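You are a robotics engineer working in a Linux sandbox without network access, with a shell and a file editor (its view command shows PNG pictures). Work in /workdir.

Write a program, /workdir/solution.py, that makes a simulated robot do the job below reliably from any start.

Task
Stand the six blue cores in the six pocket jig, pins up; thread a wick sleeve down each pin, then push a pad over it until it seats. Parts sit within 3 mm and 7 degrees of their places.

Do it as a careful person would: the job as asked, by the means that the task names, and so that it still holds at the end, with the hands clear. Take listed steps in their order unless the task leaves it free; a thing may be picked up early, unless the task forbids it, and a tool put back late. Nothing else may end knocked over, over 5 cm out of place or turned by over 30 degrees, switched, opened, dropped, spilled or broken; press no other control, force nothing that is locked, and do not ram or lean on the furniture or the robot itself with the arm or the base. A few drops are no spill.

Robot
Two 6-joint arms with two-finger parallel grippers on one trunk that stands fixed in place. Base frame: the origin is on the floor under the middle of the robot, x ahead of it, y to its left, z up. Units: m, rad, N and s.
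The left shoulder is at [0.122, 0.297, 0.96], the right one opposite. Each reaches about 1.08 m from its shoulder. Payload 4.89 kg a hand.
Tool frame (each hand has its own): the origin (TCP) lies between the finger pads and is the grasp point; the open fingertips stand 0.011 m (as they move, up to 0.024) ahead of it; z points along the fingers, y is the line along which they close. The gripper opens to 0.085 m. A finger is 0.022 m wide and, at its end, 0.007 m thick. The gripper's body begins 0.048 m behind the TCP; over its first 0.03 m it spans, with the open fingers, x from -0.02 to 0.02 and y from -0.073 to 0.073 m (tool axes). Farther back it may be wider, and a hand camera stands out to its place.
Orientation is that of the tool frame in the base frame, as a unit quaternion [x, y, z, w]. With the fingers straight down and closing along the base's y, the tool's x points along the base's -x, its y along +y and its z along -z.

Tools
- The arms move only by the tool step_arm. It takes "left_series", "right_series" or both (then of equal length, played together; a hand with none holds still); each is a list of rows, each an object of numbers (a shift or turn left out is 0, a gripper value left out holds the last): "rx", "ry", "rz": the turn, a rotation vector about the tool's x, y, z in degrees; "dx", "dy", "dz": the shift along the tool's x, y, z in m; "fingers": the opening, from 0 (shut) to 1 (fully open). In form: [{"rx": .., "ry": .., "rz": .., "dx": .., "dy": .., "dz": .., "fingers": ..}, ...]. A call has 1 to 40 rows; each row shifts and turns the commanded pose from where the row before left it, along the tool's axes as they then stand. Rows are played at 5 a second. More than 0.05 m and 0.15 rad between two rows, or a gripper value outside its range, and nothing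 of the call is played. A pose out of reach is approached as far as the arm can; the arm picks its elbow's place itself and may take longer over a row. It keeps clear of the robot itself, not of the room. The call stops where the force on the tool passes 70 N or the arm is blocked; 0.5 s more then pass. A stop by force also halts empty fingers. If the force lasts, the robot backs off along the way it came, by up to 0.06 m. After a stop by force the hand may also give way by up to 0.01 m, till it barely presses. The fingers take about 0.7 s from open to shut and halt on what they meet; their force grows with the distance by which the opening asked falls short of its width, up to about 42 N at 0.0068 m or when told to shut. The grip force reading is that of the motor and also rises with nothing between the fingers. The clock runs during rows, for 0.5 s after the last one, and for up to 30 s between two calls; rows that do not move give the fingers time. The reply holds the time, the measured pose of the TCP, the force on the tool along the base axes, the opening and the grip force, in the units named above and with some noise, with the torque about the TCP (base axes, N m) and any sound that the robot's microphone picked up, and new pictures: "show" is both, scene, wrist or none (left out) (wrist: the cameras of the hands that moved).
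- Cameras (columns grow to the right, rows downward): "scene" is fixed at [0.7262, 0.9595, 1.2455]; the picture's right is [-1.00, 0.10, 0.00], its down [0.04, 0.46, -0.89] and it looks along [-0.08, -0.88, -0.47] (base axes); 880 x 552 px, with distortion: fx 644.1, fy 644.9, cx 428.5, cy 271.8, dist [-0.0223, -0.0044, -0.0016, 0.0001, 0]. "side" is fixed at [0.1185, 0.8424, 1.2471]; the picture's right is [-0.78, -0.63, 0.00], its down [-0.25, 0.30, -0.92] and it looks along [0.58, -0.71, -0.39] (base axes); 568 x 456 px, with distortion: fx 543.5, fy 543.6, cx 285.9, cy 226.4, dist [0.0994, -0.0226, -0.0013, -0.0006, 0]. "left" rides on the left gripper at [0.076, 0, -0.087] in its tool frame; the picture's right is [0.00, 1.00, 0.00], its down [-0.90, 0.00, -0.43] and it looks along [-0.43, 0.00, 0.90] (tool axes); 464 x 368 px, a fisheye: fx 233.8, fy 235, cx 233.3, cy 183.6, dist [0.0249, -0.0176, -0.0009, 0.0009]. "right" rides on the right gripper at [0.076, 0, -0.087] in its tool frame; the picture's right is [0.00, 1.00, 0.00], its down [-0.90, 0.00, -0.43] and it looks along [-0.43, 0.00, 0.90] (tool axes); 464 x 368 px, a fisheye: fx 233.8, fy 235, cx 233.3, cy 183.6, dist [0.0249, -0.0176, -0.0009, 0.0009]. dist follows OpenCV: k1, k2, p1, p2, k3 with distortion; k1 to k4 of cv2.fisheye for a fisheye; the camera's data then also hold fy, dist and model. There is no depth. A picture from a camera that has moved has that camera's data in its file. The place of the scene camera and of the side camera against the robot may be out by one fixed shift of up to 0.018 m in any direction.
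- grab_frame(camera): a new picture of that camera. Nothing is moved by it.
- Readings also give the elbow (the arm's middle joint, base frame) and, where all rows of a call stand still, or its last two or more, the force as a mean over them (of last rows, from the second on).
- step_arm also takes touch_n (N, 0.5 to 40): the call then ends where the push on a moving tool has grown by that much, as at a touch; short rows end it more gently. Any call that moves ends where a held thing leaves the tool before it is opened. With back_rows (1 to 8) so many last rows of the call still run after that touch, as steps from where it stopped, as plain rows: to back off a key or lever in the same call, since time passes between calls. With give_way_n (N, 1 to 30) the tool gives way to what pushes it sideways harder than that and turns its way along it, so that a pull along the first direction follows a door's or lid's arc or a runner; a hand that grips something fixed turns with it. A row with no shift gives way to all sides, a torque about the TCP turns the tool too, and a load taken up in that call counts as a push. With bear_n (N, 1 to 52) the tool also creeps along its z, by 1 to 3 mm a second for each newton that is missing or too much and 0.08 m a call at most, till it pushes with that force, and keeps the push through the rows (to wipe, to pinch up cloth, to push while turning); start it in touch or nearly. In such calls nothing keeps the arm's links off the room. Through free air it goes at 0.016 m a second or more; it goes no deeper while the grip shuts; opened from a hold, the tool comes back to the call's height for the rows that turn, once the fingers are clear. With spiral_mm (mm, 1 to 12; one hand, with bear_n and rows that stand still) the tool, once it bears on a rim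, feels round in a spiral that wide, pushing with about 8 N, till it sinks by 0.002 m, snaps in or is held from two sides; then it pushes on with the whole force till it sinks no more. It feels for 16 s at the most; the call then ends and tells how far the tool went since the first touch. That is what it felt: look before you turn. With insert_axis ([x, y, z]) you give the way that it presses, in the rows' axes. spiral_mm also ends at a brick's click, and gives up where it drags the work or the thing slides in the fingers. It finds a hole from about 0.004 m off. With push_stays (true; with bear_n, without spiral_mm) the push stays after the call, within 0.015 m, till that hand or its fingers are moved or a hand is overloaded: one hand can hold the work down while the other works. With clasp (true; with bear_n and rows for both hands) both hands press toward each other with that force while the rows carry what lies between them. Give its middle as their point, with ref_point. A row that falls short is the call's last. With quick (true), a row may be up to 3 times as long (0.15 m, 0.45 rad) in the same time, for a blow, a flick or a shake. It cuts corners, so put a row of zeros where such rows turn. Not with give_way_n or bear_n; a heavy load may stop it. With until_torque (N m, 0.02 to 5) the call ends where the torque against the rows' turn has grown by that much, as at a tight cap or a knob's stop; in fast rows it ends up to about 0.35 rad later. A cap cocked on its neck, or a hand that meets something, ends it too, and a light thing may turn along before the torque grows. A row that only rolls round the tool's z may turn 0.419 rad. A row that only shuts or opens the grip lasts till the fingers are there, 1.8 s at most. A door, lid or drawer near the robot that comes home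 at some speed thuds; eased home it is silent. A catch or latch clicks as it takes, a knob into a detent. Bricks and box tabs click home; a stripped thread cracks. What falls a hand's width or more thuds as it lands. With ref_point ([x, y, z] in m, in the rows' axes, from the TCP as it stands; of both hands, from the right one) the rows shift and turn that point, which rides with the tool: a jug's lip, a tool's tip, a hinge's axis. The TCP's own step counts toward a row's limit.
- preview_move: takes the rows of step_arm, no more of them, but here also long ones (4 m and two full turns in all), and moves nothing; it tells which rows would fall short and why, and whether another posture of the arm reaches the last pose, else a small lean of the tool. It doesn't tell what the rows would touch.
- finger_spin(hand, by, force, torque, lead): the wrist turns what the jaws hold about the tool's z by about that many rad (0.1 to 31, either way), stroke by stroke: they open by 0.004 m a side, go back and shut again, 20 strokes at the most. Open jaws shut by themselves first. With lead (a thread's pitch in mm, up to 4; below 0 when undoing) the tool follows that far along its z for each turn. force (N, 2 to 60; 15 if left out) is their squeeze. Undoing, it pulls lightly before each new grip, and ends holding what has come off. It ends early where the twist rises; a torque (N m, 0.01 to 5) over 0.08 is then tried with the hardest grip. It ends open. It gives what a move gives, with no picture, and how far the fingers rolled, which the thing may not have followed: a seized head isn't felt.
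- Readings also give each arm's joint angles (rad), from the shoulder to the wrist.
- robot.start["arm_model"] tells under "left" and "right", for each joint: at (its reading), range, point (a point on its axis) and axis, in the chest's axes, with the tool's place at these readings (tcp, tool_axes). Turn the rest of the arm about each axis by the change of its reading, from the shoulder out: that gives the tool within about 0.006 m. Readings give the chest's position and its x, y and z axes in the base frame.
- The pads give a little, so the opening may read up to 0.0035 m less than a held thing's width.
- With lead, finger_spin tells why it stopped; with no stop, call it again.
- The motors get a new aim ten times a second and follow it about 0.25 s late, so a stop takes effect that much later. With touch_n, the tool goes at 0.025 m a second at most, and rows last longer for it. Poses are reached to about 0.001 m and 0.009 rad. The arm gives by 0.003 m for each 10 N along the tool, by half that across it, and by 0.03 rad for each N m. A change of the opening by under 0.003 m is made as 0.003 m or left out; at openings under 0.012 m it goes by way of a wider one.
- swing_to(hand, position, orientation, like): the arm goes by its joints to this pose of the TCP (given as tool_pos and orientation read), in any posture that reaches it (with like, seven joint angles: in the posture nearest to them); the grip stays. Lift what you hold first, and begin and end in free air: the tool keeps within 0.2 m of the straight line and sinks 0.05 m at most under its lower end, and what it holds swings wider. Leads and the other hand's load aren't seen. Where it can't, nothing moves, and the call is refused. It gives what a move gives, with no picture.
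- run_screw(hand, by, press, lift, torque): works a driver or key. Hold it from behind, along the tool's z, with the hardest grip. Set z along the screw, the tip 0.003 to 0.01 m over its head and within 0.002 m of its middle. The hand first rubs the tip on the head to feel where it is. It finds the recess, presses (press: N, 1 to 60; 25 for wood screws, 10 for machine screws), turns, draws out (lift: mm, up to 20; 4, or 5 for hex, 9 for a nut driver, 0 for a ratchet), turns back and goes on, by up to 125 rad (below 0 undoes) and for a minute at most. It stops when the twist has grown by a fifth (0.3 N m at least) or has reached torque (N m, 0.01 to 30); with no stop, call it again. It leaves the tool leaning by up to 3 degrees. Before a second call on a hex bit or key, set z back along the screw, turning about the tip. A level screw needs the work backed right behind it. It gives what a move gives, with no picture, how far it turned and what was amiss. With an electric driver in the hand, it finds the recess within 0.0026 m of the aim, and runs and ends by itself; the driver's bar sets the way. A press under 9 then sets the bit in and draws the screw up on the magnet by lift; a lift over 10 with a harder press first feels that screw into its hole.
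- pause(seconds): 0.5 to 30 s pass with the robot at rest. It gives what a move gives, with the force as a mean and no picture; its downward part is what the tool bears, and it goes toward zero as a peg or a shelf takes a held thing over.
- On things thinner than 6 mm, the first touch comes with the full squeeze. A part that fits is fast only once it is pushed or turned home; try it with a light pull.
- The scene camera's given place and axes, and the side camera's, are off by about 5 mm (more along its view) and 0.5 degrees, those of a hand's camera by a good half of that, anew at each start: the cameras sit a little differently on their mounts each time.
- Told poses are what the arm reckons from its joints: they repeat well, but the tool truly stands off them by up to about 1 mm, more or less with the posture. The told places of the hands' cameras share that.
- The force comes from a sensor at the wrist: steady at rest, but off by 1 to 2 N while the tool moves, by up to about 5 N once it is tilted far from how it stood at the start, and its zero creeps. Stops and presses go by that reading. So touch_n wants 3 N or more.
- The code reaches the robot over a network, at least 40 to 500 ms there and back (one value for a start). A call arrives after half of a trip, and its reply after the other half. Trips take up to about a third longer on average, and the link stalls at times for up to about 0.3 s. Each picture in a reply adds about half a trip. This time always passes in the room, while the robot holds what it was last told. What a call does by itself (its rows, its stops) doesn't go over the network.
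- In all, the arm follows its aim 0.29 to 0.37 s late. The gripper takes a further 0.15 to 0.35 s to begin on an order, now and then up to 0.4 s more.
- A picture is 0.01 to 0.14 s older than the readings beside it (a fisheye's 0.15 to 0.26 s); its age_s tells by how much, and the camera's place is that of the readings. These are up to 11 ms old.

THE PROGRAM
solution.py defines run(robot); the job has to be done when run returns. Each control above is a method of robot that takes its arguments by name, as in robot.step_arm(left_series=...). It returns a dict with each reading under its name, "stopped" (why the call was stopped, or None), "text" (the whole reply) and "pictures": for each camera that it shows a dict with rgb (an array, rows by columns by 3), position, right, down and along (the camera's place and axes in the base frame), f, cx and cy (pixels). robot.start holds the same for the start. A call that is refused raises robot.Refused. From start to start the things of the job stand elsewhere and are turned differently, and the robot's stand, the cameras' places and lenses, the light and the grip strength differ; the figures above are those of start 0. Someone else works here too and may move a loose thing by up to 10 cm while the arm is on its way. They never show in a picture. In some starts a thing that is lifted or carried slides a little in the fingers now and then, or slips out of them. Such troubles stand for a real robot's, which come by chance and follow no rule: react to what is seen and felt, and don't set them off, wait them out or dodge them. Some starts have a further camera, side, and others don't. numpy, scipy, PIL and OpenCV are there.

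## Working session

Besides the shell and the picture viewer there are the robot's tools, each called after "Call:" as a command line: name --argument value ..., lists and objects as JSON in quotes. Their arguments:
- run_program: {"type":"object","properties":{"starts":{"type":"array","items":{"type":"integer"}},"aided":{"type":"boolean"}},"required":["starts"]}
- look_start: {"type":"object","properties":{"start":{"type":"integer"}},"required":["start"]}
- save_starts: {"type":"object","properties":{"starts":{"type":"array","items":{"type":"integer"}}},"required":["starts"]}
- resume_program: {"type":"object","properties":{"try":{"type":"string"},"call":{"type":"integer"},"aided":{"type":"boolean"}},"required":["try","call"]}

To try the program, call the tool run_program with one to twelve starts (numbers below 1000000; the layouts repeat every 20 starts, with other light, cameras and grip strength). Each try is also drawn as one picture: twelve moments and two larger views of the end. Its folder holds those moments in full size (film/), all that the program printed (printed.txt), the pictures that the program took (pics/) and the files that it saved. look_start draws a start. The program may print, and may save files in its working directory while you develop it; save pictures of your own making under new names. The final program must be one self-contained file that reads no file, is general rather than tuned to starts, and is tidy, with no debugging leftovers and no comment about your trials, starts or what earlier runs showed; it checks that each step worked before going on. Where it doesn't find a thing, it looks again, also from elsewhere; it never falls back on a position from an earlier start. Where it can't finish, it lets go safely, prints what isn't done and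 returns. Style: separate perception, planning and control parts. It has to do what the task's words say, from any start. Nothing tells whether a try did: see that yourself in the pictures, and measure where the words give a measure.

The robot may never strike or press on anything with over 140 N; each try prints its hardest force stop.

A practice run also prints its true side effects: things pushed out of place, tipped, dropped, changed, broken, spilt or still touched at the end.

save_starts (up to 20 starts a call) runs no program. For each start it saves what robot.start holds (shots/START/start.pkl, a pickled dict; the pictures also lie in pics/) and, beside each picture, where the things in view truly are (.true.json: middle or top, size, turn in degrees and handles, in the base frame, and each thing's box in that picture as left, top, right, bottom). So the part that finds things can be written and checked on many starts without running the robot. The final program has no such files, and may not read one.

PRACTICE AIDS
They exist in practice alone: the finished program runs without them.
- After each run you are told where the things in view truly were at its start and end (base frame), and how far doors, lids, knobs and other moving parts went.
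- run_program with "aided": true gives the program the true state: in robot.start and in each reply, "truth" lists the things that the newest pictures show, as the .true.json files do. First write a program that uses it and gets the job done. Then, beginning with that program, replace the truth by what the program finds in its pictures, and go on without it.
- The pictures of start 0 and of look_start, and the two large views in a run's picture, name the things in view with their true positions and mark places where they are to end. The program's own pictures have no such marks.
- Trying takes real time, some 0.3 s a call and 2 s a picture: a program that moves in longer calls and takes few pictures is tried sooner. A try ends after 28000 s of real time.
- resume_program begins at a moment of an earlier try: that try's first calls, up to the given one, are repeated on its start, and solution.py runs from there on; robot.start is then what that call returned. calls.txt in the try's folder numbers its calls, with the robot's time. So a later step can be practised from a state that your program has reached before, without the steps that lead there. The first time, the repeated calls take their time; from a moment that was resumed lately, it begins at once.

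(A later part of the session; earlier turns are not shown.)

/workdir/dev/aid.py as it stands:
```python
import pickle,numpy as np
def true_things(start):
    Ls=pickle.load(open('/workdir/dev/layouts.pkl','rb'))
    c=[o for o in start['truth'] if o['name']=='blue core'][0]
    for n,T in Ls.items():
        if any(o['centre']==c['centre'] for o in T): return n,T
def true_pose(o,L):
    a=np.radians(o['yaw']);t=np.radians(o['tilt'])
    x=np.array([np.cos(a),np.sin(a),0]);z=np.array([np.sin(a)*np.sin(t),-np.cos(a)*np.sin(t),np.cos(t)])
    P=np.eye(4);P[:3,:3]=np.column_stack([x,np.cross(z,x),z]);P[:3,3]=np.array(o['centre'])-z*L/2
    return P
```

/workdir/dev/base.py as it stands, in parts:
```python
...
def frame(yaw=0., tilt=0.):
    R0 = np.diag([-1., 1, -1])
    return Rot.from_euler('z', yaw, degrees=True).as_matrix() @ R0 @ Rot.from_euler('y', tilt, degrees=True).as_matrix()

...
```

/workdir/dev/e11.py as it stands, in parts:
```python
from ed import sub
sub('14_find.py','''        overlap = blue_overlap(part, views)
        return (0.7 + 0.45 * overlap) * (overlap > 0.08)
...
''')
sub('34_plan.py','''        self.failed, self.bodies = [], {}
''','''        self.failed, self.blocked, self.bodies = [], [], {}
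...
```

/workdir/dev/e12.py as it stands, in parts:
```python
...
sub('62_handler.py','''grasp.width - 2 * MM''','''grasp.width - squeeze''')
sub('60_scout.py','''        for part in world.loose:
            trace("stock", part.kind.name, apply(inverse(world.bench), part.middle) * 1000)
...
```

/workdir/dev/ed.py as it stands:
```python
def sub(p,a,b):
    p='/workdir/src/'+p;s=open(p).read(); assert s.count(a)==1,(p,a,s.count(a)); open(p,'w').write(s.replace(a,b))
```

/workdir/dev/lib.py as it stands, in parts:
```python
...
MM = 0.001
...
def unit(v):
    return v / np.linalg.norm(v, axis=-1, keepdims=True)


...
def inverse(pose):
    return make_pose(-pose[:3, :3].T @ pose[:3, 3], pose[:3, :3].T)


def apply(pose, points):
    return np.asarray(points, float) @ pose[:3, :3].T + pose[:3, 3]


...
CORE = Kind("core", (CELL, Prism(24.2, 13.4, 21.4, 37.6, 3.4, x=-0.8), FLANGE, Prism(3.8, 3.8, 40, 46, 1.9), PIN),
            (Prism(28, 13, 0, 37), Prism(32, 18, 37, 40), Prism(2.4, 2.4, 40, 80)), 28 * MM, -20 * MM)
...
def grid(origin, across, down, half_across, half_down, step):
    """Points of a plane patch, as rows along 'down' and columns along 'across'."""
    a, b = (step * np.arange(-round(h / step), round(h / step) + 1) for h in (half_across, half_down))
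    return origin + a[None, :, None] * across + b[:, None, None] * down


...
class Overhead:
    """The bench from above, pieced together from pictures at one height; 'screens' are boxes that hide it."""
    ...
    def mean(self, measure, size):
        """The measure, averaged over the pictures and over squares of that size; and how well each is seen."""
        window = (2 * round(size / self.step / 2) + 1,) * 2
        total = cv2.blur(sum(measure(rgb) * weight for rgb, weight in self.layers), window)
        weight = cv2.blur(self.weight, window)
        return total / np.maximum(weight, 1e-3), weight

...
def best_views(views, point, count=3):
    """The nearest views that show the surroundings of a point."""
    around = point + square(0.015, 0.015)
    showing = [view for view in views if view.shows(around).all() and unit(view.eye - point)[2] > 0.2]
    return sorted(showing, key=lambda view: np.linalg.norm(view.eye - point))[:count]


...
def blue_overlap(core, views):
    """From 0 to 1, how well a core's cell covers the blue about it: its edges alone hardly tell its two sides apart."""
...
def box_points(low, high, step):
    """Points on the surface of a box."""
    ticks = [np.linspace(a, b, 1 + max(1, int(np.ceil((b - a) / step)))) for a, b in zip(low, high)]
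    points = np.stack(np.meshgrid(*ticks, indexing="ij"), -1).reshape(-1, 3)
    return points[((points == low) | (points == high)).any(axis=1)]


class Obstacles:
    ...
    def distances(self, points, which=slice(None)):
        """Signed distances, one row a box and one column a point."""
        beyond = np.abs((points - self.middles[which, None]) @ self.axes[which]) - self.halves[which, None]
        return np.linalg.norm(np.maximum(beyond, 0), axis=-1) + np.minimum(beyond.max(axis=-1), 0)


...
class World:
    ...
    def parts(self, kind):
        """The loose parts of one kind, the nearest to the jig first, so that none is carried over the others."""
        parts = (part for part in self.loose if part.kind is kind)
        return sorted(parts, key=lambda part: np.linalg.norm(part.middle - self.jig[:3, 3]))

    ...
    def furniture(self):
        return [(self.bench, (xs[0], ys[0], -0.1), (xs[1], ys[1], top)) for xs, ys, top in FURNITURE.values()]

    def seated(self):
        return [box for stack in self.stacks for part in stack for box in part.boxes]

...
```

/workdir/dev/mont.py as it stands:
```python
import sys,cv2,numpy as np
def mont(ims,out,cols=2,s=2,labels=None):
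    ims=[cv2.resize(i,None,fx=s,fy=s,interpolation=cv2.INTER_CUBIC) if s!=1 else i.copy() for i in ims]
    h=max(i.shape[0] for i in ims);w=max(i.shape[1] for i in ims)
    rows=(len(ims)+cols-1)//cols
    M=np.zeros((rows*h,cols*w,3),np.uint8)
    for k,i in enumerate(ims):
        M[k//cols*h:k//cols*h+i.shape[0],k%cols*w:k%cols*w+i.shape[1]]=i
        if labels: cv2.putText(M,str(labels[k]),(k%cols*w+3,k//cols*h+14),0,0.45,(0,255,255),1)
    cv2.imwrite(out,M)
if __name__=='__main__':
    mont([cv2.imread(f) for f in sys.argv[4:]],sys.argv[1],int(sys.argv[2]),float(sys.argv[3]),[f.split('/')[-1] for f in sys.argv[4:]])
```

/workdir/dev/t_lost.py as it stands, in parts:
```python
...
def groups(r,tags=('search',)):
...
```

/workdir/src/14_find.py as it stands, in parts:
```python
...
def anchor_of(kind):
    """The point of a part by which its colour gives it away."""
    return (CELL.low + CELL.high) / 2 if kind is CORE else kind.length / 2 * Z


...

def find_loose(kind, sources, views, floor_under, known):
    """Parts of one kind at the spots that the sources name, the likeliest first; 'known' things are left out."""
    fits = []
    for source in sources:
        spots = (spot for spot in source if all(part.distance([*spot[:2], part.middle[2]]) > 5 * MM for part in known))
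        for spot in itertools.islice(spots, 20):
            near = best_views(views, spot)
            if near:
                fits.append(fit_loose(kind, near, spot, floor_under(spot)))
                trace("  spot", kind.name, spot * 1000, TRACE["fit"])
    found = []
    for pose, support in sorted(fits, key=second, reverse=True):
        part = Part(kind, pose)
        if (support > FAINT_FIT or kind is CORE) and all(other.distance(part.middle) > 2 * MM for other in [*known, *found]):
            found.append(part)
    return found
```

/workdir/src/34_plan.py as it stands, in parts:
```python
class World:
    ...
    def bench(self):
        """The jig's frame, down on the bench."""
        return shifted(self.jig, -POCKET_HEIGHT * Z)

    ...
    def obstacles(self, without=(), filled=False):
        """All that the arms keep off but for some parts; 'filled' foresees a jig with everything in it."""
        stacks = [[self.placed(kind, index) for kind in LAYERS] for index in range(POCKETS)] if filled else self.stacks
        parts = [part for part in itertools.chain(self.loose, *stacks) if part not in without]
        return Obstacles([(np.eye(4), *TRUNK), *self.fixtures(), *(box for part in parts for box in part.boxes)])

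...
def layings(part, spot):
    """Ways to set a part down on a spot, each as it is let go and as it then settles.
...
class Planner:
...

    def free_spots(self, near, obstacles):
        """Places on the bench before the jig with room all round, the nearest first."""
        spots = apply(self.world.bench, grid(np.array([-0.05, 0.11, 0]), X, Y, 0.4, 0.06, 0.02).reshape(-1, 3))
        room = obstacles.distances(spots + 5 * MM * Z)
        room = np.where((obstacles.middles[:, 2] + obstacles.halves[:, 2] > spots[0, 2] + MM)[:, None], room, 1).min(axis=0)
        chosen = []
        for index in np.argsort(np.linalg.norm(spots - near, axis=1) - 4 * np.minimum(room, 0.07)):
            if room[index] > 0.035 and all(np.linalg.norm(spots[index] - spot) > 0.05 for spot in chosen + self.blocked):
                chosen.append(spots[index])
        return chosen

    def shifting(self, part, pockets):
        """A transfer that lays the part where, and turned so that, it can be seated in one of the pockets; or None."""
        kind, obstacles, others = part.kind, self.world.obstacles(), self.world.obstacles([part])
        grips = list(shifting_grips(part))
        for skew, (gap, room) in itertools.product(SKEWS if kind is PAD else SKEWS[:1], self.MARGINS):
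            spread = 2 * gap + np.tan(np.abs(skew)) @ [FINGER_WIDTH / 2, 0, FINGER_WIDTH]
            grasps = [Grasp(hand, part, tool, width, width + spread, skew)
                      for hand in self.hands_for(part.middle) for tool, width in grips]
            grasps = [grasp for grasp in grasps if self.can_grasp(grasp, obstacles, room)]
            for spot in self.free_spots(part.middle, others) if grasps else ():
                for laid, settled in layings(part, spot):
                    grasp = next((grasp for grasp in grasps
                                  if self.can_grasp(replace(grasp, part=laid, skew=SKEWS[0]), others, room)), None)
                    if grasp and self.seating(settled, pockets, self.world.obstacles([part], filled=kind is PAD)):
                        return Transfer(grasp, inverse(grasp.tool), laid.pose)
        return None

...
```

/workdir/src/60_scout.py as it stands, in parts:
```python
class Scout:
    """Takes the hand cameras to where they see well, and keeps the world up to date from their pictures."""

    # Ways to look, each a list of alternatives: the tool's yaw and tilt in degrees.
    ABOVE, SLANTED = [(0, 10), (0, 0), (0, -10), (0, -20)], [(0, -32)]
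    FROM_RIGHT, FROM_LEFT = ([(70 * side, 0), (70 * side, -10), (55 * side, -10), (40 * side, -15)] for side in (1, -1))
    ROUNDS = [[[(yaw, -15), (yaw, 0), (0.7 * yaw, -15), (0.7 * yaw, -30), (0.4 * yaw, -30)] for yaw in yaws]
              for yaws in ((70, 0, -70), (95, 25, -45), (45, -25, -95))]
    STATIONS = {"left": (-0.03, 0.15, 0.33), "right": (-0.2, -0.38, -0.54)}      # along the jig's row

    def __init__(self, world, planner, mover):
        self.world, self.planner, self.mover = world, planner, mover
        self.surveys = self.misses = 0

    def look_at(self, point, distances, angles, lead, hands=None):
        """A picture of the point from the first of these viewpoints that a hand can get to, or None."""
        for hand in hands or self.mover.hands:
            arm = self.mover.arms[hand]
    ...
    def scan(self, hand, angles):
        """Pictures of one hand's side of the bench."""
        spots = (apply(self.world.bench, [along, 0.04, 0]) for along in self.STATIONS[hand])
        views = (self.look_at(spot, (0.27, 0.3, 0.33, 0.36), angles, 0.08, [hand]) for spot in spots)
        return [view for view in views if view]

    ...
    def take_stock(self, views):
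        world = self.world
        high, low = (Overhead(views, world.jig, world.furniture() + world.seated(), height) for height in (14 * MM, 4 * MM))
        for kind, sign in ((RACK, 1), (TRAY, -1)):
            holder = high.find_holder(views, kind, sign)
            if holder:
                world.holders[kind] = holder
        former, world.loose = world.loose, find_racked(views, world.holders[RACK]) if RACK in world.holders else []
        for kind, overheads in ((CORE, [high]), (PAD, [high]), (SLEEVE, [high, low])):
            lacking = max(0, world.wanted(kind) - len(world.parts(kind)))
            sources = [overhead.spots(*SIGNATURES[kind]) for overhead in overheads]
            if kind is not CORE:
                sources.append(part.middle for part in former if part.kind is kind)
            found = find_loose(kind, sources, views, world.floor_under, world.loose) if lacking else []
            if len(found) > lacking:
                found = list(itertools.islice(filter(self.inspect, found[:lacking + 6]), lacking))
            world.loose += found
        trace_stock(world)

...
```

```bash
cd /workdir; grep -n "SETBACK\|spot core\|stock core\|transfer core" runs/021_start206/trace.txt | cut -c1-150 | head -70; cat dev/t_plan.py | head -80; cat dev/final.py
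```

```text
11:56.2 #17   spot core [839.07 355.8  773.52] [0.58 0.58 4.87 0.77]
12:56.2 #17   spot core [834.68 303.29 773.52] [0.59 0.59 2.5  0.51]
13:56.2 #17   spot core [996.47 405.62 773.52] [0.44 0.44 5.99 0.32]
14:56.2 #17   spot core [843.46 409.81 773.52] [0.65 0.65 1.66 1.22]
15:56.2 #17   spot core [992.09 347.11 773.52] [0.42 0.47 7.38 0.14]
16:56.2 #17   spot core [987.69 297.61 773.52] [0.44 0.44 3.68 0.84]
45:166.9 #38 stock core [353.15  18.27  13.08]
46:166.9 #38 stock core [241.37  26.61  13.08]
47:166.9 #38 stock core [297.24  22.38  13.08]
48:166.9 #38 stock core [289.91 -72.46  13.22]
49:166.9 #38 stock core [234.92 -67.83  13.08]
50:166.9 #38 stock core [345.64 -77.17  13.08]
59:181.6 #41 transfer core left 0 [233.24 -68.51  13.08] tool z [ 0.66 -0.03 -0.75] x [-0.75  0.03 -0.66] 28.0 38.0 [0. 0. 0.]
66:215.8 #50 transfer core left 1 [289.57 -72.59  13.08] tool z [ 0.64 -0.12 -0.75] x [ 0.74 -0.14  0.66] 28.0 38.0 [0. 0. 0.]
69:233.8 #55 SETBACK a core has slipped out of the left hand
78:264.2 #65   spot core [839.07 355.8  773.52] [0.57 0.57 3.52 0.52]
79:264.2 #65   spot core [834.68 303.29 773.52] [0.53 0.53 3.23 0.6 ]
80:264.2 #65   spot core [843.46 409.81 773.52] [0.61 0.61 2.5  1.31]
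81:264.2 #65   spot core [971.72  39.57 773.52] [ 0.54  0.54  2.38 -0.21]
100:264.2 #65 stock core [353.04  17.34  13.08]
101:264.2 #65 stock core [296.97  21.94  13.08]
102:264.2 #65 stock core [ -12.69 -110.11    9.08]
103:264.2 #65 stock core [241.1   26.1   13.08]
111:296.7 #69 transfer core left None [ -13.28 -109.95    9.08] tool z [ 0.63 -0.04 -0.78] x [-0.68 -0.5  -0.53] 2.4 9.4 [0. 0. 0.]
117:340.6 #81 transfer core right 5 [-250.63   91.62    9.08] tool z [-0.44 -0.26 -0.86] x [-0.74 -0.43  0.52] 28.0 38.0 [0. 0. 0.]
125:388.7 #94 transfer core left None [241.42  25.88  13.08] tool z [ 0.07 -0.01 -1.  ] x [ 0.98 -0.19  0.07] 28.0 38.0 [0. 0. 0.]
131:428.6 #105 transfer core left 1 [268.97 149.66   9.08] tool z [ 0.66 -0.01 -0.75] x [-0.75  0.01 -0.66] 28.0 38.0 [0. 0. 0.]
139:474.1 #117 transfer core left None [296.93  21.62  13.08] tool z [ 0.07 -0.01 -1.  ] x [ 0.99 -0.08  0.07] 28.0 38.0 [0. 0. 0.]
145:514.5 #128 transfer core left 2 [289.17 150.27   9.08] tool z [ 0.66 -0.01 -0.75] x [-0.75  0.01 -0.66] 28.0 38.0 [0. 0. 0.]
153:558.3 #140 transfer core left None [352.43  17.31  13.08] tool z [-0.1   0.   -0.99] x [-0.99  0.01  0.1 ] 28.0 38.0 [0. 0. 0.]
159:594.9 #151 transfer core left 3 [349.55 149.63   9.08] tool z [ 0.66 -0.   -0.75] x [ 0.75 -0.    0.66] 28.0 38.0 [0. 0. 0.]
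175:643.1 #167 SETBACK no core is within reach
184:665.8 #174   spot core [997.97 407.13 773.52] [ 0.55  0.55  2.19 -0.53]
221:771.2 #196 stock core [345.18 -77.74  13.08]
229:789.3 #200 transfer core left 4 [345.25 -77.38  13.08] tool z [ 0.65 -0.07 -0.75] x [ 0.75 -0.07  0.66] 28.0 33.0 [0. 0. 0.]
import sys,time;sys.path.insert(0,'/workdir/dev')
from data import *
from aid import *
Ls=pickle.load(open('/workdir/dev/layouts.pkl','rb'))
K={'blue core':CORE,'long wick sleeve':SLEEVE,'bored pad':PAD}
def world_of(n):
    J={h:c[2] for h,c in pickle.load(open(survey_dir(n)+'/log.pkl','rb'))['cal'].items()};j=np.round(J['left'][:3,3]/0.01)*0.01;j[2]=0.786
    W=World();W.jig=jig_pose(j,np.pi/2)
    W.loose=[Part(K[o['name']],true_pose(o,K[o['name']].length)) for o in Ls[n] if o['name'] in K]
    C=sorted([p for p in W.loose if p.kind is CORE],key=lambda p:p.pose[0,2])
    mid=np.mean([p.middle for p in C],0);a=np.arctan2(*(np.mean([p.middle for p in C[:3]],0)-mid)[1::-1])
    W.holders['tray']=Part(TRAY,make_pose([*mid[:2],0.76],turn(Z*a)))
    S=[p for p in W.loose if p.kind is SLEEVE];mid=np.mean([p.middle for p in S],0)
    W.holders['rack']=Part(RACK,make_pose([*mid[:2],0.76],S[0].pose[:3,:3]))
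    return W
def seen_world(n):
    J,L=pickle.load(open('/workdir/dev/cal_cache/world%d.pkl'%n,'rb'));W=World();W.jig=J;KK={k.name:k for k in(*LAYERS,RACK,TRAY)}
    for k,p in L:
        if KK[k] in LAYERS: W.loose.append(Part(KK[k],p))
        else: W.holders[KK[k]]=Part(KK[k],p)
    return W
if __name__=='__main__':
  for n in map(int,sys.argv[1:]) if len(sys.argv)>1 else range(20):
    W=seen_world(n);st=pickle.load(open('shots/%d/start.pkl'%n,'rb'));kin={h:Kinematics(st,h) for h in HANDS}
    P=Planner(W,kin);line=[];t0=time.time()
    pads=[p for p in W.loose if p.kind is PAD]
    for p in pads:
        if not P.seating(p,range(6),W.obstacles(pads,True)):
            T=P.shifting(p,range(6));line.append('early%s:%s'%((apply(inverse(W.bench),p.middle)*1000).round()[:2],T and (T.grasp.hand[0],round(T.grasp.width*1000),np.degrees(T.grasp.skew),(T.grasp.pose[:3,2]).round(2),round((T.grasp.opening-T.grasp.width)*500,1),(apply(inverse(W.bench),Part(PAD,T.goal).middle)*1000).round()[:2])))
            if T: p.pose=T.goal
    for kind in LAYERS:
      line.append('|')
      while W.waiting(kind):
        C=sorted([p for p in W.loose if p.kind is kind],key=lambda p:-p.middle[1])
        T=P.next_transfer(kind)
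        if T is None: line.append('STUCK%s'%[(apply(inverse(W.bench),p.middle)*1000).round() for p in C]);break
        g=T.grasp;p=g.part;lean=np.degrees(np.arccos(abs(g.tool[2,2])))
        tool=T.goal@inverse(T.held);above=shifted(tool,Z*(0.04 if T.pocket is None else ENTRY_HEIGHT[kind]-(T.goal[2,3]-W.jig[2,3])))
        W.loose.remove(p);path=plan_path(Body(kin[g.hand],g.width,Part(kind,T.held),0.3),shifted(g.pose,Z*HOVER),above,W.transit_obstacles());W.loose.append(p)
        line.append('%s%s:%d%s%s%s'%(g.hand[0],'S' if T.pocket is None else T.pocket,round(lean),'h' if tool[2,0]>0.05 else '','!'*(int(g.opening-g.width<0.008)+int(g.opening-g.width<0.006)),'' if path else 'NOPATH'))
        if T.pocket is None: p.pose=T.goal
        else: W.loose.remove(p);W.stacks[T.pocket].append(Part(kind,W.pocket(T.pocket)@make_pose(Z*kind.seat)))
    pr=[P.over_pocket(i,0.05,0.008,[(0,),(180,)],HANDS) for i in range(6)]
    sq=[P.over_pocket(i,0.038,0.034,[(y+60,y) for y in(90,-90)],HANDS) for i in range(6)]
    f=lambda o:'-' if o is None else o[0][0]+'%d'%round(np.degrees(np.arccos(-o[1][0][2,2])))
    print(n,W.jig[0,3].round(2),' '.join(line),'NOPRESS'*(None in pr+sq),'%.0fs'%(time.time()-t0),flush=True)
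import glob,re,sys,ast
parts=[p for p in sorted(glob.glob('/workdir/src/*.py')) if '01_trace' not in p]
chunks=[]
for p in parts:
    lines=[l for l in open(p).read().split('\n') if not re.match(r'\s*(trace(_\w+)?\(|TRACE\[)',l)]
    chunks.append('\n'.join(lines).strip('\n'))
txt='\n\n\n'.join(chunks)+'\n'
txt=re.sub(r'\n{4,}','\n\n\n',txt)
assert 'trace' not in txt.lower(),[l for l in txt.split('\n') if 'trace' in l.lower()]
tree=ast.parse(txt)
for f in ast.walk(tree):
    if isinstance(f,ast.FunctionDef):
        st={n.id for n in ast.walk(f) if isinstance(n,ast.Name) and isinstance(n.ctx,ast.Store)}|{a.arg for a in f.args.args}
        ld={n.id for n in ast.walk(f) if isinstance(n,ast.Name) and isinstance(n.ctx,ast.Load)}
        un=st-ld-{'_','self'}
        if un: print('unused in',f.name,un)
words=re.findall(r'\w+',txt)
from collections import Counter
C=Counter(words)
names={n.name for n in ast.walk(tree) if isinstance(n,(ast.FunctionDef,ast.ClassDef))}|{n.id for s in ast.walk(tree) if isinstance(s,(ast.Module,ast.ClassDef)) for a in s.body if isinstance(a,ast.Assign) for n in ast.walk(a) if isinstance(n,ast.Name) and isinstance(n.ctx,ast.Store)}
print('defined once only:',[n for n in names if C[n]==1])
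print('lines',txt.count('\n'),'long',[(i+1,len(l)) for i,l in enumerate(txt.split('\n')) if len(l)>120].__len__(),max(map(len,txt.split('\n'))))
open(sys.argv[1] if len(sys.argv)>1 else '/tmp/final.py','w').write(txt)
```

```bash
cd /workdir; cat dev/t_lost.py | head -40; cat src/01_trace.py; cat dev/exp_job.py; cat dev/ed.py
```

```text
from data import *
from mont import mont
def groups(r,tags=('search',)):
    d=pickle.load(open(r+'/log.pkl','rb'));V,M,J=load(r)
    cnt={float(l.split()[1]):int(l.split()[0]) for l in open(r+'/moves.txt')}
    out=[];cur=None
    for v in V:
        if v.tag.split()[0] in tags:
            if cur is None: cur=[];out.append(cur)
            cur.append(v)
        else: cur=None
    res=[]
    for g in out:
        st=d['states'][cnt[g[-1].time]-1];W=World();W.jig=st['jig'];KK={k.name:k for k in(*LAYERS,RACK,TRAY)}
        W.loose=[Part(KK[k],p,i) for k,p,i in st['loose']];W.holders={KK[k]:Part(KK[k],p) for k,p in st['holders']}
        W.stacks=[[Part(KK[k],p,i) for k,p,i in s] for s in st['stacks']]
        res.append((g,W))
    return res
if __name__=='__main__':
    G=groups('/workdir/runs/018_start13');print([len(g) for g,W in G])
    g,W=G[1];ims=[]
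    for h in (3,15):
        o=Overhead(g,W.jig,W.furniture()+W.seated(),h*MM)
        rgb=np.dstack([o.mean(lambda c:c[...,k],0)[0] for k in (2,1,0)])
        ims.append(np.clip(rgb,0,255).astype(np.uint8)[::-1,::-1].copy())
    mont(ims,'/tmp/a.png',1,1.6)

np.set_printoptions(suppress=True, precision=2, linewidth=200)
TRACE = {"file": None, "calls": None, "time": 0.0, "views": [], "count": 0, "truth": None, "reply": None}
TRUE_NAMES = {"core": "blue core", "sleeve": "long wick sleeve", "pad": "bored pad"}


def trace(*items):
    items = [round(float(i), 2) if isinstance(i, (float, np.floating)) else i for i in items]
    print("%.1f #%d" % (TRACE["time"], TRACE["count"]), *items, file=TRACE["file"], flush=True)


def trace_tag(*items):
    TRACE["tag"] = " ".join(map(str, items))


def trace_stock(world):
    for part in world.loose:
        trace("stock", part.kind.name, apply(inverse(world.bench), part.middle) * 1000)


def trace_view(arm):
    r = arm.link.readings
    TRACE["views"].append((TRACE["time"], arm.name, TRACE.get("tag"), r["pictures"][arm.name], arm.opening, r.get("truth")))


def truth_off(kind, pose):
    """True middle less the believed one (mm), the true yaw and tilt."""
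    middle = apply(pose, Z * kind.length / 2)
    things = [o for o in TRACE["truth"] or [] if o["name"] == TRUE_NAMES[kind.name]]
    if not things:
        return "T:none"
    o = min(things, key=lambda o: np.linalg.norm(np.array(o["centre"]) - middle))
    yaw, tilt = np.degrees(np.arctan2(pose[1, 0], pose[0, 0])), np.degrees(np.arccos(np.clip(pose[2, 2], -1, 1)))
    return "T:%s yaw %.0f/%.0f tilt %.0f/%.0f" % (((np.array(o["centre"]) - middle) * 1000).round(1), o["yaw"], yaw, o["tilt"], tilt)


def trace_call(arguments, reply):
    TRACE["time"] = reply["time"]
    TRACE["count"] += 1
    if reply.get("pictures"):
        TRACE["truth"] = reply.get("truth")
    extra = [l for l in reply["text"].split("\n") if not any(l.startswith(k + ":") for k in reply) and not l.startswith(("left joints", "right joints", "stopped in row"))]
    if TRACE["calls"] is None:
        TRACE["calls"] = open("moves.txt", "w")
    for hand in HANDS:
        rows = arguments.get(hand + "_series")
        if rows:
            options = {k: v for k, v in arguments.items() if "series" not in k}
            print(TRACE["count"], reply["time"], hand, len(rows), [round(r["fingers"] * 85, 1) for r in rows if "fingers" in r], options, np.array(reply[hand + "_tool_pos"]) * 1000, reply[hand + "_ft_force"], reply[hand + "_width"], reply[hand + "_gripper_force"], (reply["stopped"] or "")[:70], extra, file=TRACE["calls"], flush=True)
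    if extra:
        trace("  reply:", extra)
def run(robot):
    import pickle, traceback, time
    TRACE['file'] = open('trace.txt', 'w')
    job = Job(robot)
    step = job.mover.arms['left'].link.step
    def snap():
        W = job.world
        return dict(jig=W.jig, loose=[(p.kind.name, p.pose, p.inspected) for p in W.loose], holders=[(p.kind.name, p.pose) for p in W.holders.values()],
                    stacks=[[(p.kind.name, p.pose, p.inspected) for p in s] for s in W.stacks], load={h: a.load and (a.load.kind.name, a.load.pose.copy()) for h, a in job.mover.arms.items()}, active=job.mover.active)
    states = {}
    def logged(**k):
        states[TRACE['count']] = snap()
        return step(**k)
    job.mover.arms['left'].link.step = logged
    try:
        job.run()
    except Exception:
        trace('CRASH', traceback.format_exc())
        print(traceback.format_exc()[-600:])
    finally:
        trace('END cpu', time.process_time(), 'pictures', len(TRACE['views']))
        pickle.dump(dict(views=TRACE['views'], states=states, start={k: v for k, v in robot.start.items() if k != 'truth'},
                         cal={h: (a.mount.nominal, a.mount.correction, job.world.jig) for h, a in job.mover.arms.items()}), open('log.pkl', 'wb'))
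def sub(p,a,b):
    p='/workdir/src/'+p;s=open(p).read(); assert s.count(a)==1,(p,a,s.count(a)); open(p,'w').write(s.replace(a,b))
```

```bash
cd /workdir/dev; cat > t_206.py <<'E'
from t_lost import *
G=groups('/workdir/runs/021_start206');print([len(g) for g,W in G])
g,W=G[0]
for p in W.parts(CORE):
    near=best_views(g,p.middle);print((apply(inverse(W.bench),p.middle)*1000).round(),len(near),blue_overlap(p,near),[round(unit(v.eye-p.middle)[2],2) for v in near])
ims=[]
o=Overhead(g,W.jig,W.furniture()+W.seated(),14*MM)
rgb=np.dstack([o.mean(lambda c:c[...,k],0)[0] for k in (2,1,0)])
ims.append(np.clip(rgb,0,255).astype(np.uint8)[::-1,::-1].copy())
mont(ims,'/tmp/a.png',1,1.6)
E
python3 t_206.py
```

```text
[9, 6]
[241.  27.  13.] 3 0.7095265926358855 [np.float64(0.91), np.float64(0.91), np.float64(0.43)]
[297.  22.  13.] 3 0.7891529555149299 [np.float64(0.95), np.float64(0.84), np.float64(0.57)]
[353.  18.  13.] 2 0.8204158790170132 [np.float64(0.95), np.float64(0.76)]
[346. -77.  13.] 2 0.41020408163265304 [np.float64(0.7), np.float64(0.48)]
```

View /tmp/a.png

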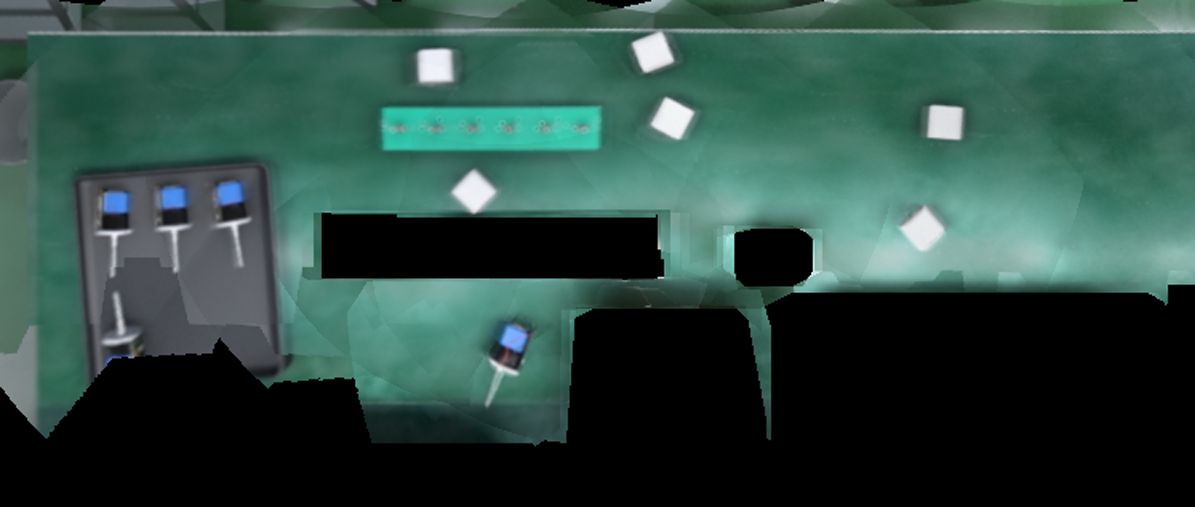

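```bash
cd /workdir/dev; cat > /tmp/e.py <<'E'
from ed import sub
sub('60_scout.py','''    STATIONS = {"left": (-0.03, 0.15, 0.33), "right": (-0.2, -0.38, -0.54)}      # along the jig's row
''','''    # The spots of the bench that each hand looks over, in the jig's frame.
    STATIONS = {"left": ((-0.03, 0.04), (0.15, 0.04), (0.33, 0.04), (0.29, -0.07)),
                "right": ((-0.2, 0.04), (-0.38, 0.04), (-0.54, 0.04))}
''')
sub('60_scout.py','''(apply(self.world.bench, [along, 0.04, 0]) for along in self.STATIONS[hand])''','''(apply(self.world.bench, [*station, 0]) for station in self.STATIONS[hand])''')
sub('60_scout.py','''            if kind is not CORE:
                sources.append(part.middle for part in former if part.kind is kind)
''','''            sources.append(former_spots(kind, former, views))
''')
sub('14_find.py','''def find_loose(kind, sources''','''def former_spots(kind, parts, views):
    """Where parts of this kind lay before; for cores only as far as blue still shows there."""
    for part in parts:
        if part.kind is kind and (kind is not CORE or blue_overlap(part, best_views(views, part.middle)) > 0.3):
            yield apply(part.pose, anchor_of(kind))


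def find_loose(kind, sources''')
sub('34_plan.py','''    def free_spots(self, near, obstacles):
        """Places on the bench before the jig with room all round, the nearest first."""
        spots = apply(self.world.bench, grid(np.array([-0.05, 0.11, 0]), X, Y, 0.4, 0.06, 0.02).reshape(-1, 3))
        room = obstacles.distances(spots + 5 * MM * Z)
        room = np.where((obstacles.middles[:, 2] + obstacles.halves[:, 2] > spots[0, 2] + MM)[:, None], room, 1).min(axis=0)
        chosen = []
''','''    def room_on_bench(self, points, obstacles):
        """How far each point is from the nearest thing that stands on the bench."""
        standing = obstacles.middles[:, 2] + obstacles.halves[:, 2] > self.world.bench[2, 3] + MM
        return obstacles.distances(points, standing).min(axis=0)

    def lies_free(self, part, obstacles):
        outline = np.vstack([box_points(box.low, box.high, 0.008) for box in part.kind.bulk])
        return self.room_on_bench(apply(part.pose, outline), obstacles).min() > 8 * MM

    def free_spots(self, near, obstacles):
        """Places on the bench before the jig with room all round, the nearest first."""
        spots = apply(self.world.bench, grid(np.array([-0.05, 0.11, 0]), X, Y, 0.4, 0.06, 0.02).reshape(-1, 3))
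        room, chosen = self.room_on_bench(spots + 5 * MM * Z, obstacles), []
''')
sub('34_plan.py','''                for laid, settled in layings(part, spot):
                    grasp = next((grasp for grasp in grasps
''','''                for laid, settled in layings(part, spot):
                    if not self.lies_free(settled, others):
                        continue
                    grasp = next((grasp for grasp in grasps
''')
E
python3 /tmp/e.py; cat data.py | head -30; cat build.py; python3 build.py exp_job.py; cd ..; (python3 dev/t_plan.py 0 1 2 3 4 5 6 7 8 9 > /tmp/p1.txt 2>&1 &  python3 dev/t_plan.py 10 11 12 13 14 15 16 17 18 19 > /tmp/p2.txt 2>&1; wait); cat /tmp/p1.txt /tmp/p2.txt | sed 's/early\[[^]]*\]:([^|]*)/E/g' | cut -c1-250
```

```text
import pickle,sys,glob,json
sys.path.insert(0,'/workdir/dev')
from lib import *
def survey_dir(n):
    return sorted(glob.glob('/workdir/runs/00[789]_start%d'%n))[-1]
def load(path,cal=True):
    d=pickle.load(open(path+'/log.pkl','rb'))
    M={}
    for h,(nom,cor,J) in d['cal'].items():
        M[h]=Mount(nom,cor if cal else np.eye(4),cal)
    V=[]
    for t,h,tag,pic,op,truth in d['views']:
        v=View(pic,M[h],op);v.tag=tag;v.hand=h;v.time=t;v.truth=truth;V.append(v)
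    return V,M,{h:c[2] for h,c in d['cal'].items()}
def truth0(n):
    out={}
    for f in glob.glob('/workdir/shots/%d/**/*.true.json'%n,recursive=True):
        t=json.load(open(f))
        for o in (t if isinstance(t,list) else t['things']):
            out[(o['name'],tuple(o.get('centre',o.get('top'))))]=o
    return list(out.values())
def bgr(v): return np.clip(v.rgb[...,::-1],0,255).astype(np.uint8).copy()
import lib,copy
lib.trace=lambda *a:None
def recal(path):
    V,M,J=load(path,False);J2={}
    for h in HANDS:
        J2[h]=calibrate([v for v in V if v.hand==h and v.tag=='cal'],J[h]);M[h].calibrated=True
    for v in V: v._clear=None
    return V,M,J2
import glob,sys
parts=sorted(glob.glob('/workdir/src/*.py'))
txt=''.join(open(p).read() for p in parts)
import re
open('/workdir/dev/lib.py','w').write(txt)
if len(sys.argv)>1:
    txt+='\n\n'+open(sys.argv[1]).read()
open('/workdir/solution.py','w').write(txt)
0 0.84 E | l0:45 l1:50! l2:45 l3:45! lS:90h r4:45 lS:80 l5:45 | l5:0 l4:0 l0:0 l3:0 l1:0 l2:0 | r4:45h r3:45h r2:45h r1:45h r0:45h rS:90 l5:45  8s
1 0.79 E | l0:55 l1:45! l2:50 l3:45h l4:45! lS:90h r5:45 | l0:0 l5:0 l1:0 r3:0 l2:0 r4:10 | r5:45h r4:50h r3:45h r2:45h r1:45h r0:45h  7s
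2 0.74 E | r0:45! l1:45! l2:55 l3:45 l4:45h! l5:45! | l5:0 r4:0 r3:0 r2:0 r1:0 r0:0 | l0:45h l1:45h l2:45h l4:45h r5:45h r3:45h  6s
3 0.79 E | l0:45! l1:45h! l2:45 l3:45 l4:45! lS:80 r5:45 | l0:0 l1:0 l5:0 l2:0 l4:0 l3:0 | l2:45h r5:45h r4:50h r3:45h r1:45h r0:45h  7s
4 0.79 | l0:45h! l1:45! l2:45 l3:45 l4:45! l5:45! | l0:0 l5:0 l1:0 r3:0 l2:0 r4:10 | l0:45h r5:45h r4:45h r3:45h r2:45h r1:45h  6s
5 0.79 | l0:45! l1:45h! l2:45 l3:45h l4:45! lS:80 l5:45 | l0:0 l5:0 l1:0 l4:0 r3:0 r2:0 | l0:45h r5:45h r4:45h r3:50h r2:45h r1:45h!  6s
6 0.89 | l0:45h! l1:45 l2:45!! lS:90h l3:45h lS:90h l4:40h lS:90 l5:45 | l5:0 l4:0 r0:10 l3:0 r1:10 l2:10 | l0:45h l1:45h r5:45h r4:45h r3:45h r2:45h  6s
7 0.84 | l0:45 l1:45! l2:45 l3:45h l4:45! lS:80 r5:45 | l5:0 l4:0 r0:0 l1:0 l2:0 r3:10 | r5:45 r4:50h l0:45h r3:45h r2:45h r1:40!!  6s
8 0.69 E | l0:45! l1:45h! l2:45 l3:45 l4:45! l5:45!! | l0:0 l5:0 l1:0 r4:0 r3:0 r2:0 | l4:45h l0:45h r5:50h r3:45h r2:45h r1:45h  6s
9 0.89 E | l0:55! l1:45h l2:55 l3:40h l5:55! lS:80 l4:45 | l5:0 l2:0 l4:0 l3:0 l0:10 l1:10 | l0:45h r4:45h r3:45h r2:45h r1:45h rS:80h l5:45  8s
10 0.79 E | l1:55 l0:45h! l2:50 l3:45h l4:45! lS:70 r5:45 | l5:0 l0:0 r3:0 l1:0 r2:0 l4:0 | l0:50h! r5:45h l1:45h r4:45h r3:45h r2:45h  7s
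11 0.69 | l0:45! l1:45 l2:45 l3:50 l4:45!! lS:90 l5:45 | l0:0 l5:0 l1:0 r4:0 r3:0 r2:0 | l0:55h r5:45h l1:45h r4:45h r3:45h r2:45h  6s
12 0.74 E | r0:40! l1:35 l2:45h l3:45 l4:55!! l5:45! | l5:0 l4:0 l0:0 l1:0 l2:0 l3:0 | r5:45h r4:45h r3:45h r2:45h r1:50h r0:45h  6s
13 0.84 E | l0:55! l1:45! l2:45 l3:45 l4:45! l5:45! | l5:0 l1:0 l4:0 l2:0 r0:0 l3:0 | l0:45h r5:45h r4:45h r3:45h r2:45h r1:45h  5s
14 0.74 E | l0:45h! l1:45 l2:45 l3:45 l4:45! l5:45! | l0:0 l1:0 l2:0 l5:0 l3:0 l4:0 | l0:45h r5:45h l2:45h r4:50h r3:45h r1:45h  7s
15 0.79 | l0:45h l1:45 l2:45 l3:45 l4:45! l5:45! | l5:0 l4:0 l0:0 l3:0 l1:0 l2:0 | l2:45h l0:45h r5:45h r4:45h r3:45h r1:45h  6s
16 0.84 E | l0:55 l1:45h! l2:50 l3:50! lS:90h l4:50 lS:80 l5:45 | l0:0 l5:0 l4:0 l3:0 l2:0 r1:10 | l2:45h r4:45h r3:45h r1:45h r0:45h rS:90 l5:45  11s
17 0.69 E | l0:45h! l1:45! l2:45 l3:50 l4:45!! l5:50! | l0:0 l5:0 l1:0 r4:0 l2:0 l3:0 | r5:45h r4:45h r3:45h r2:45h r1:45h r0:45h  6s
18 0.84 E | l0:45 l1:45 l2:45 l3:45h l4:45! lS:80 r5:45 | l5:0 l0:0 l4:0 l3:0 r2:10 r1:10 | l0:45h r5:45h r4:45h r3:45h r2:45h r1:45h  6s
19 0.79 E | l0:45h l1:45 l2:45 l3:45 l4:50!! l5:45! | l0:0 l5:0 l1:0 r3:0 l2:0 r4:10 | l0:45h r5:45h r4:45h r3:45h r2:45h r1:45h  7sTraceback (most recent call last):
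  File "/tmp/e.py", line 1, in <module>
    from ed import sub
ModuleNotFoundError: No module named 'ed'
```

```bash
cd /workdir/dev; cp /tmp/p1.txt /tmp/b1.txt; cp /tmp/p2.txt /tmp/b2.txt; PYTHONPATH=. python3 /tmp/e.py && python3 build.py exp_job.py; cd ..; (python3 dev/t_plan.py 0 1 2 3 4 5 6 7 8 9 > /tmp/p1.txt 2>&1 &  python3 dev/t_plan.py 10 11 12 13 14 15 16 17 18 19 > /tmp/p2.txt 2>&1; wait); diff <(cat /tmp/b1.txt /tmp/b2.txt | sed 's/ *[0-9]*s$//') <(cat /tmp/p1.txt /tmp/p2.txt | sed 's/ *[0-9]*s$//') | cut -c1-330; grep -c "STUCK\|NOPATH\|NOPRESS" /tmp/p1.txt /tmp/p2.txt
```

```text
1c1
< 0 0.84 early[-196.   13.]:('r', 32, array([0., 0., 0.]), array([ 0., -0., -1.]), np.float64(5.0), array([-290.,   70.])) | l0:45 l1:50! l2:45 l3:45! lS:90h r4:45 lS:80 l5:45 | l5:0 l4:0 l0:0 l3:0 l1:0 l2:0 | r4:45h r3:45h r2:45h r1:45h r0:45h rS:90 l5:45
---
> 0 0.84 early[-196.   13.]:('r', 32, array([0., 0., 0.]), array([ 0., -0., -1.]), np.float64(5.0), array([-290.,   70.])) | l0:45 l1:50! l2:45 l3:45! lS:90h l5:55 lS:80 l4:45 | l5:0 l4:0 l0:0 l3:0 l1:0 l2:0 | r4:45h r3:45h r2:45h r1:45h r0:45h rS:90 l5:45
/tmp/p1.txt:0
/tmp/p2.txt:0
```

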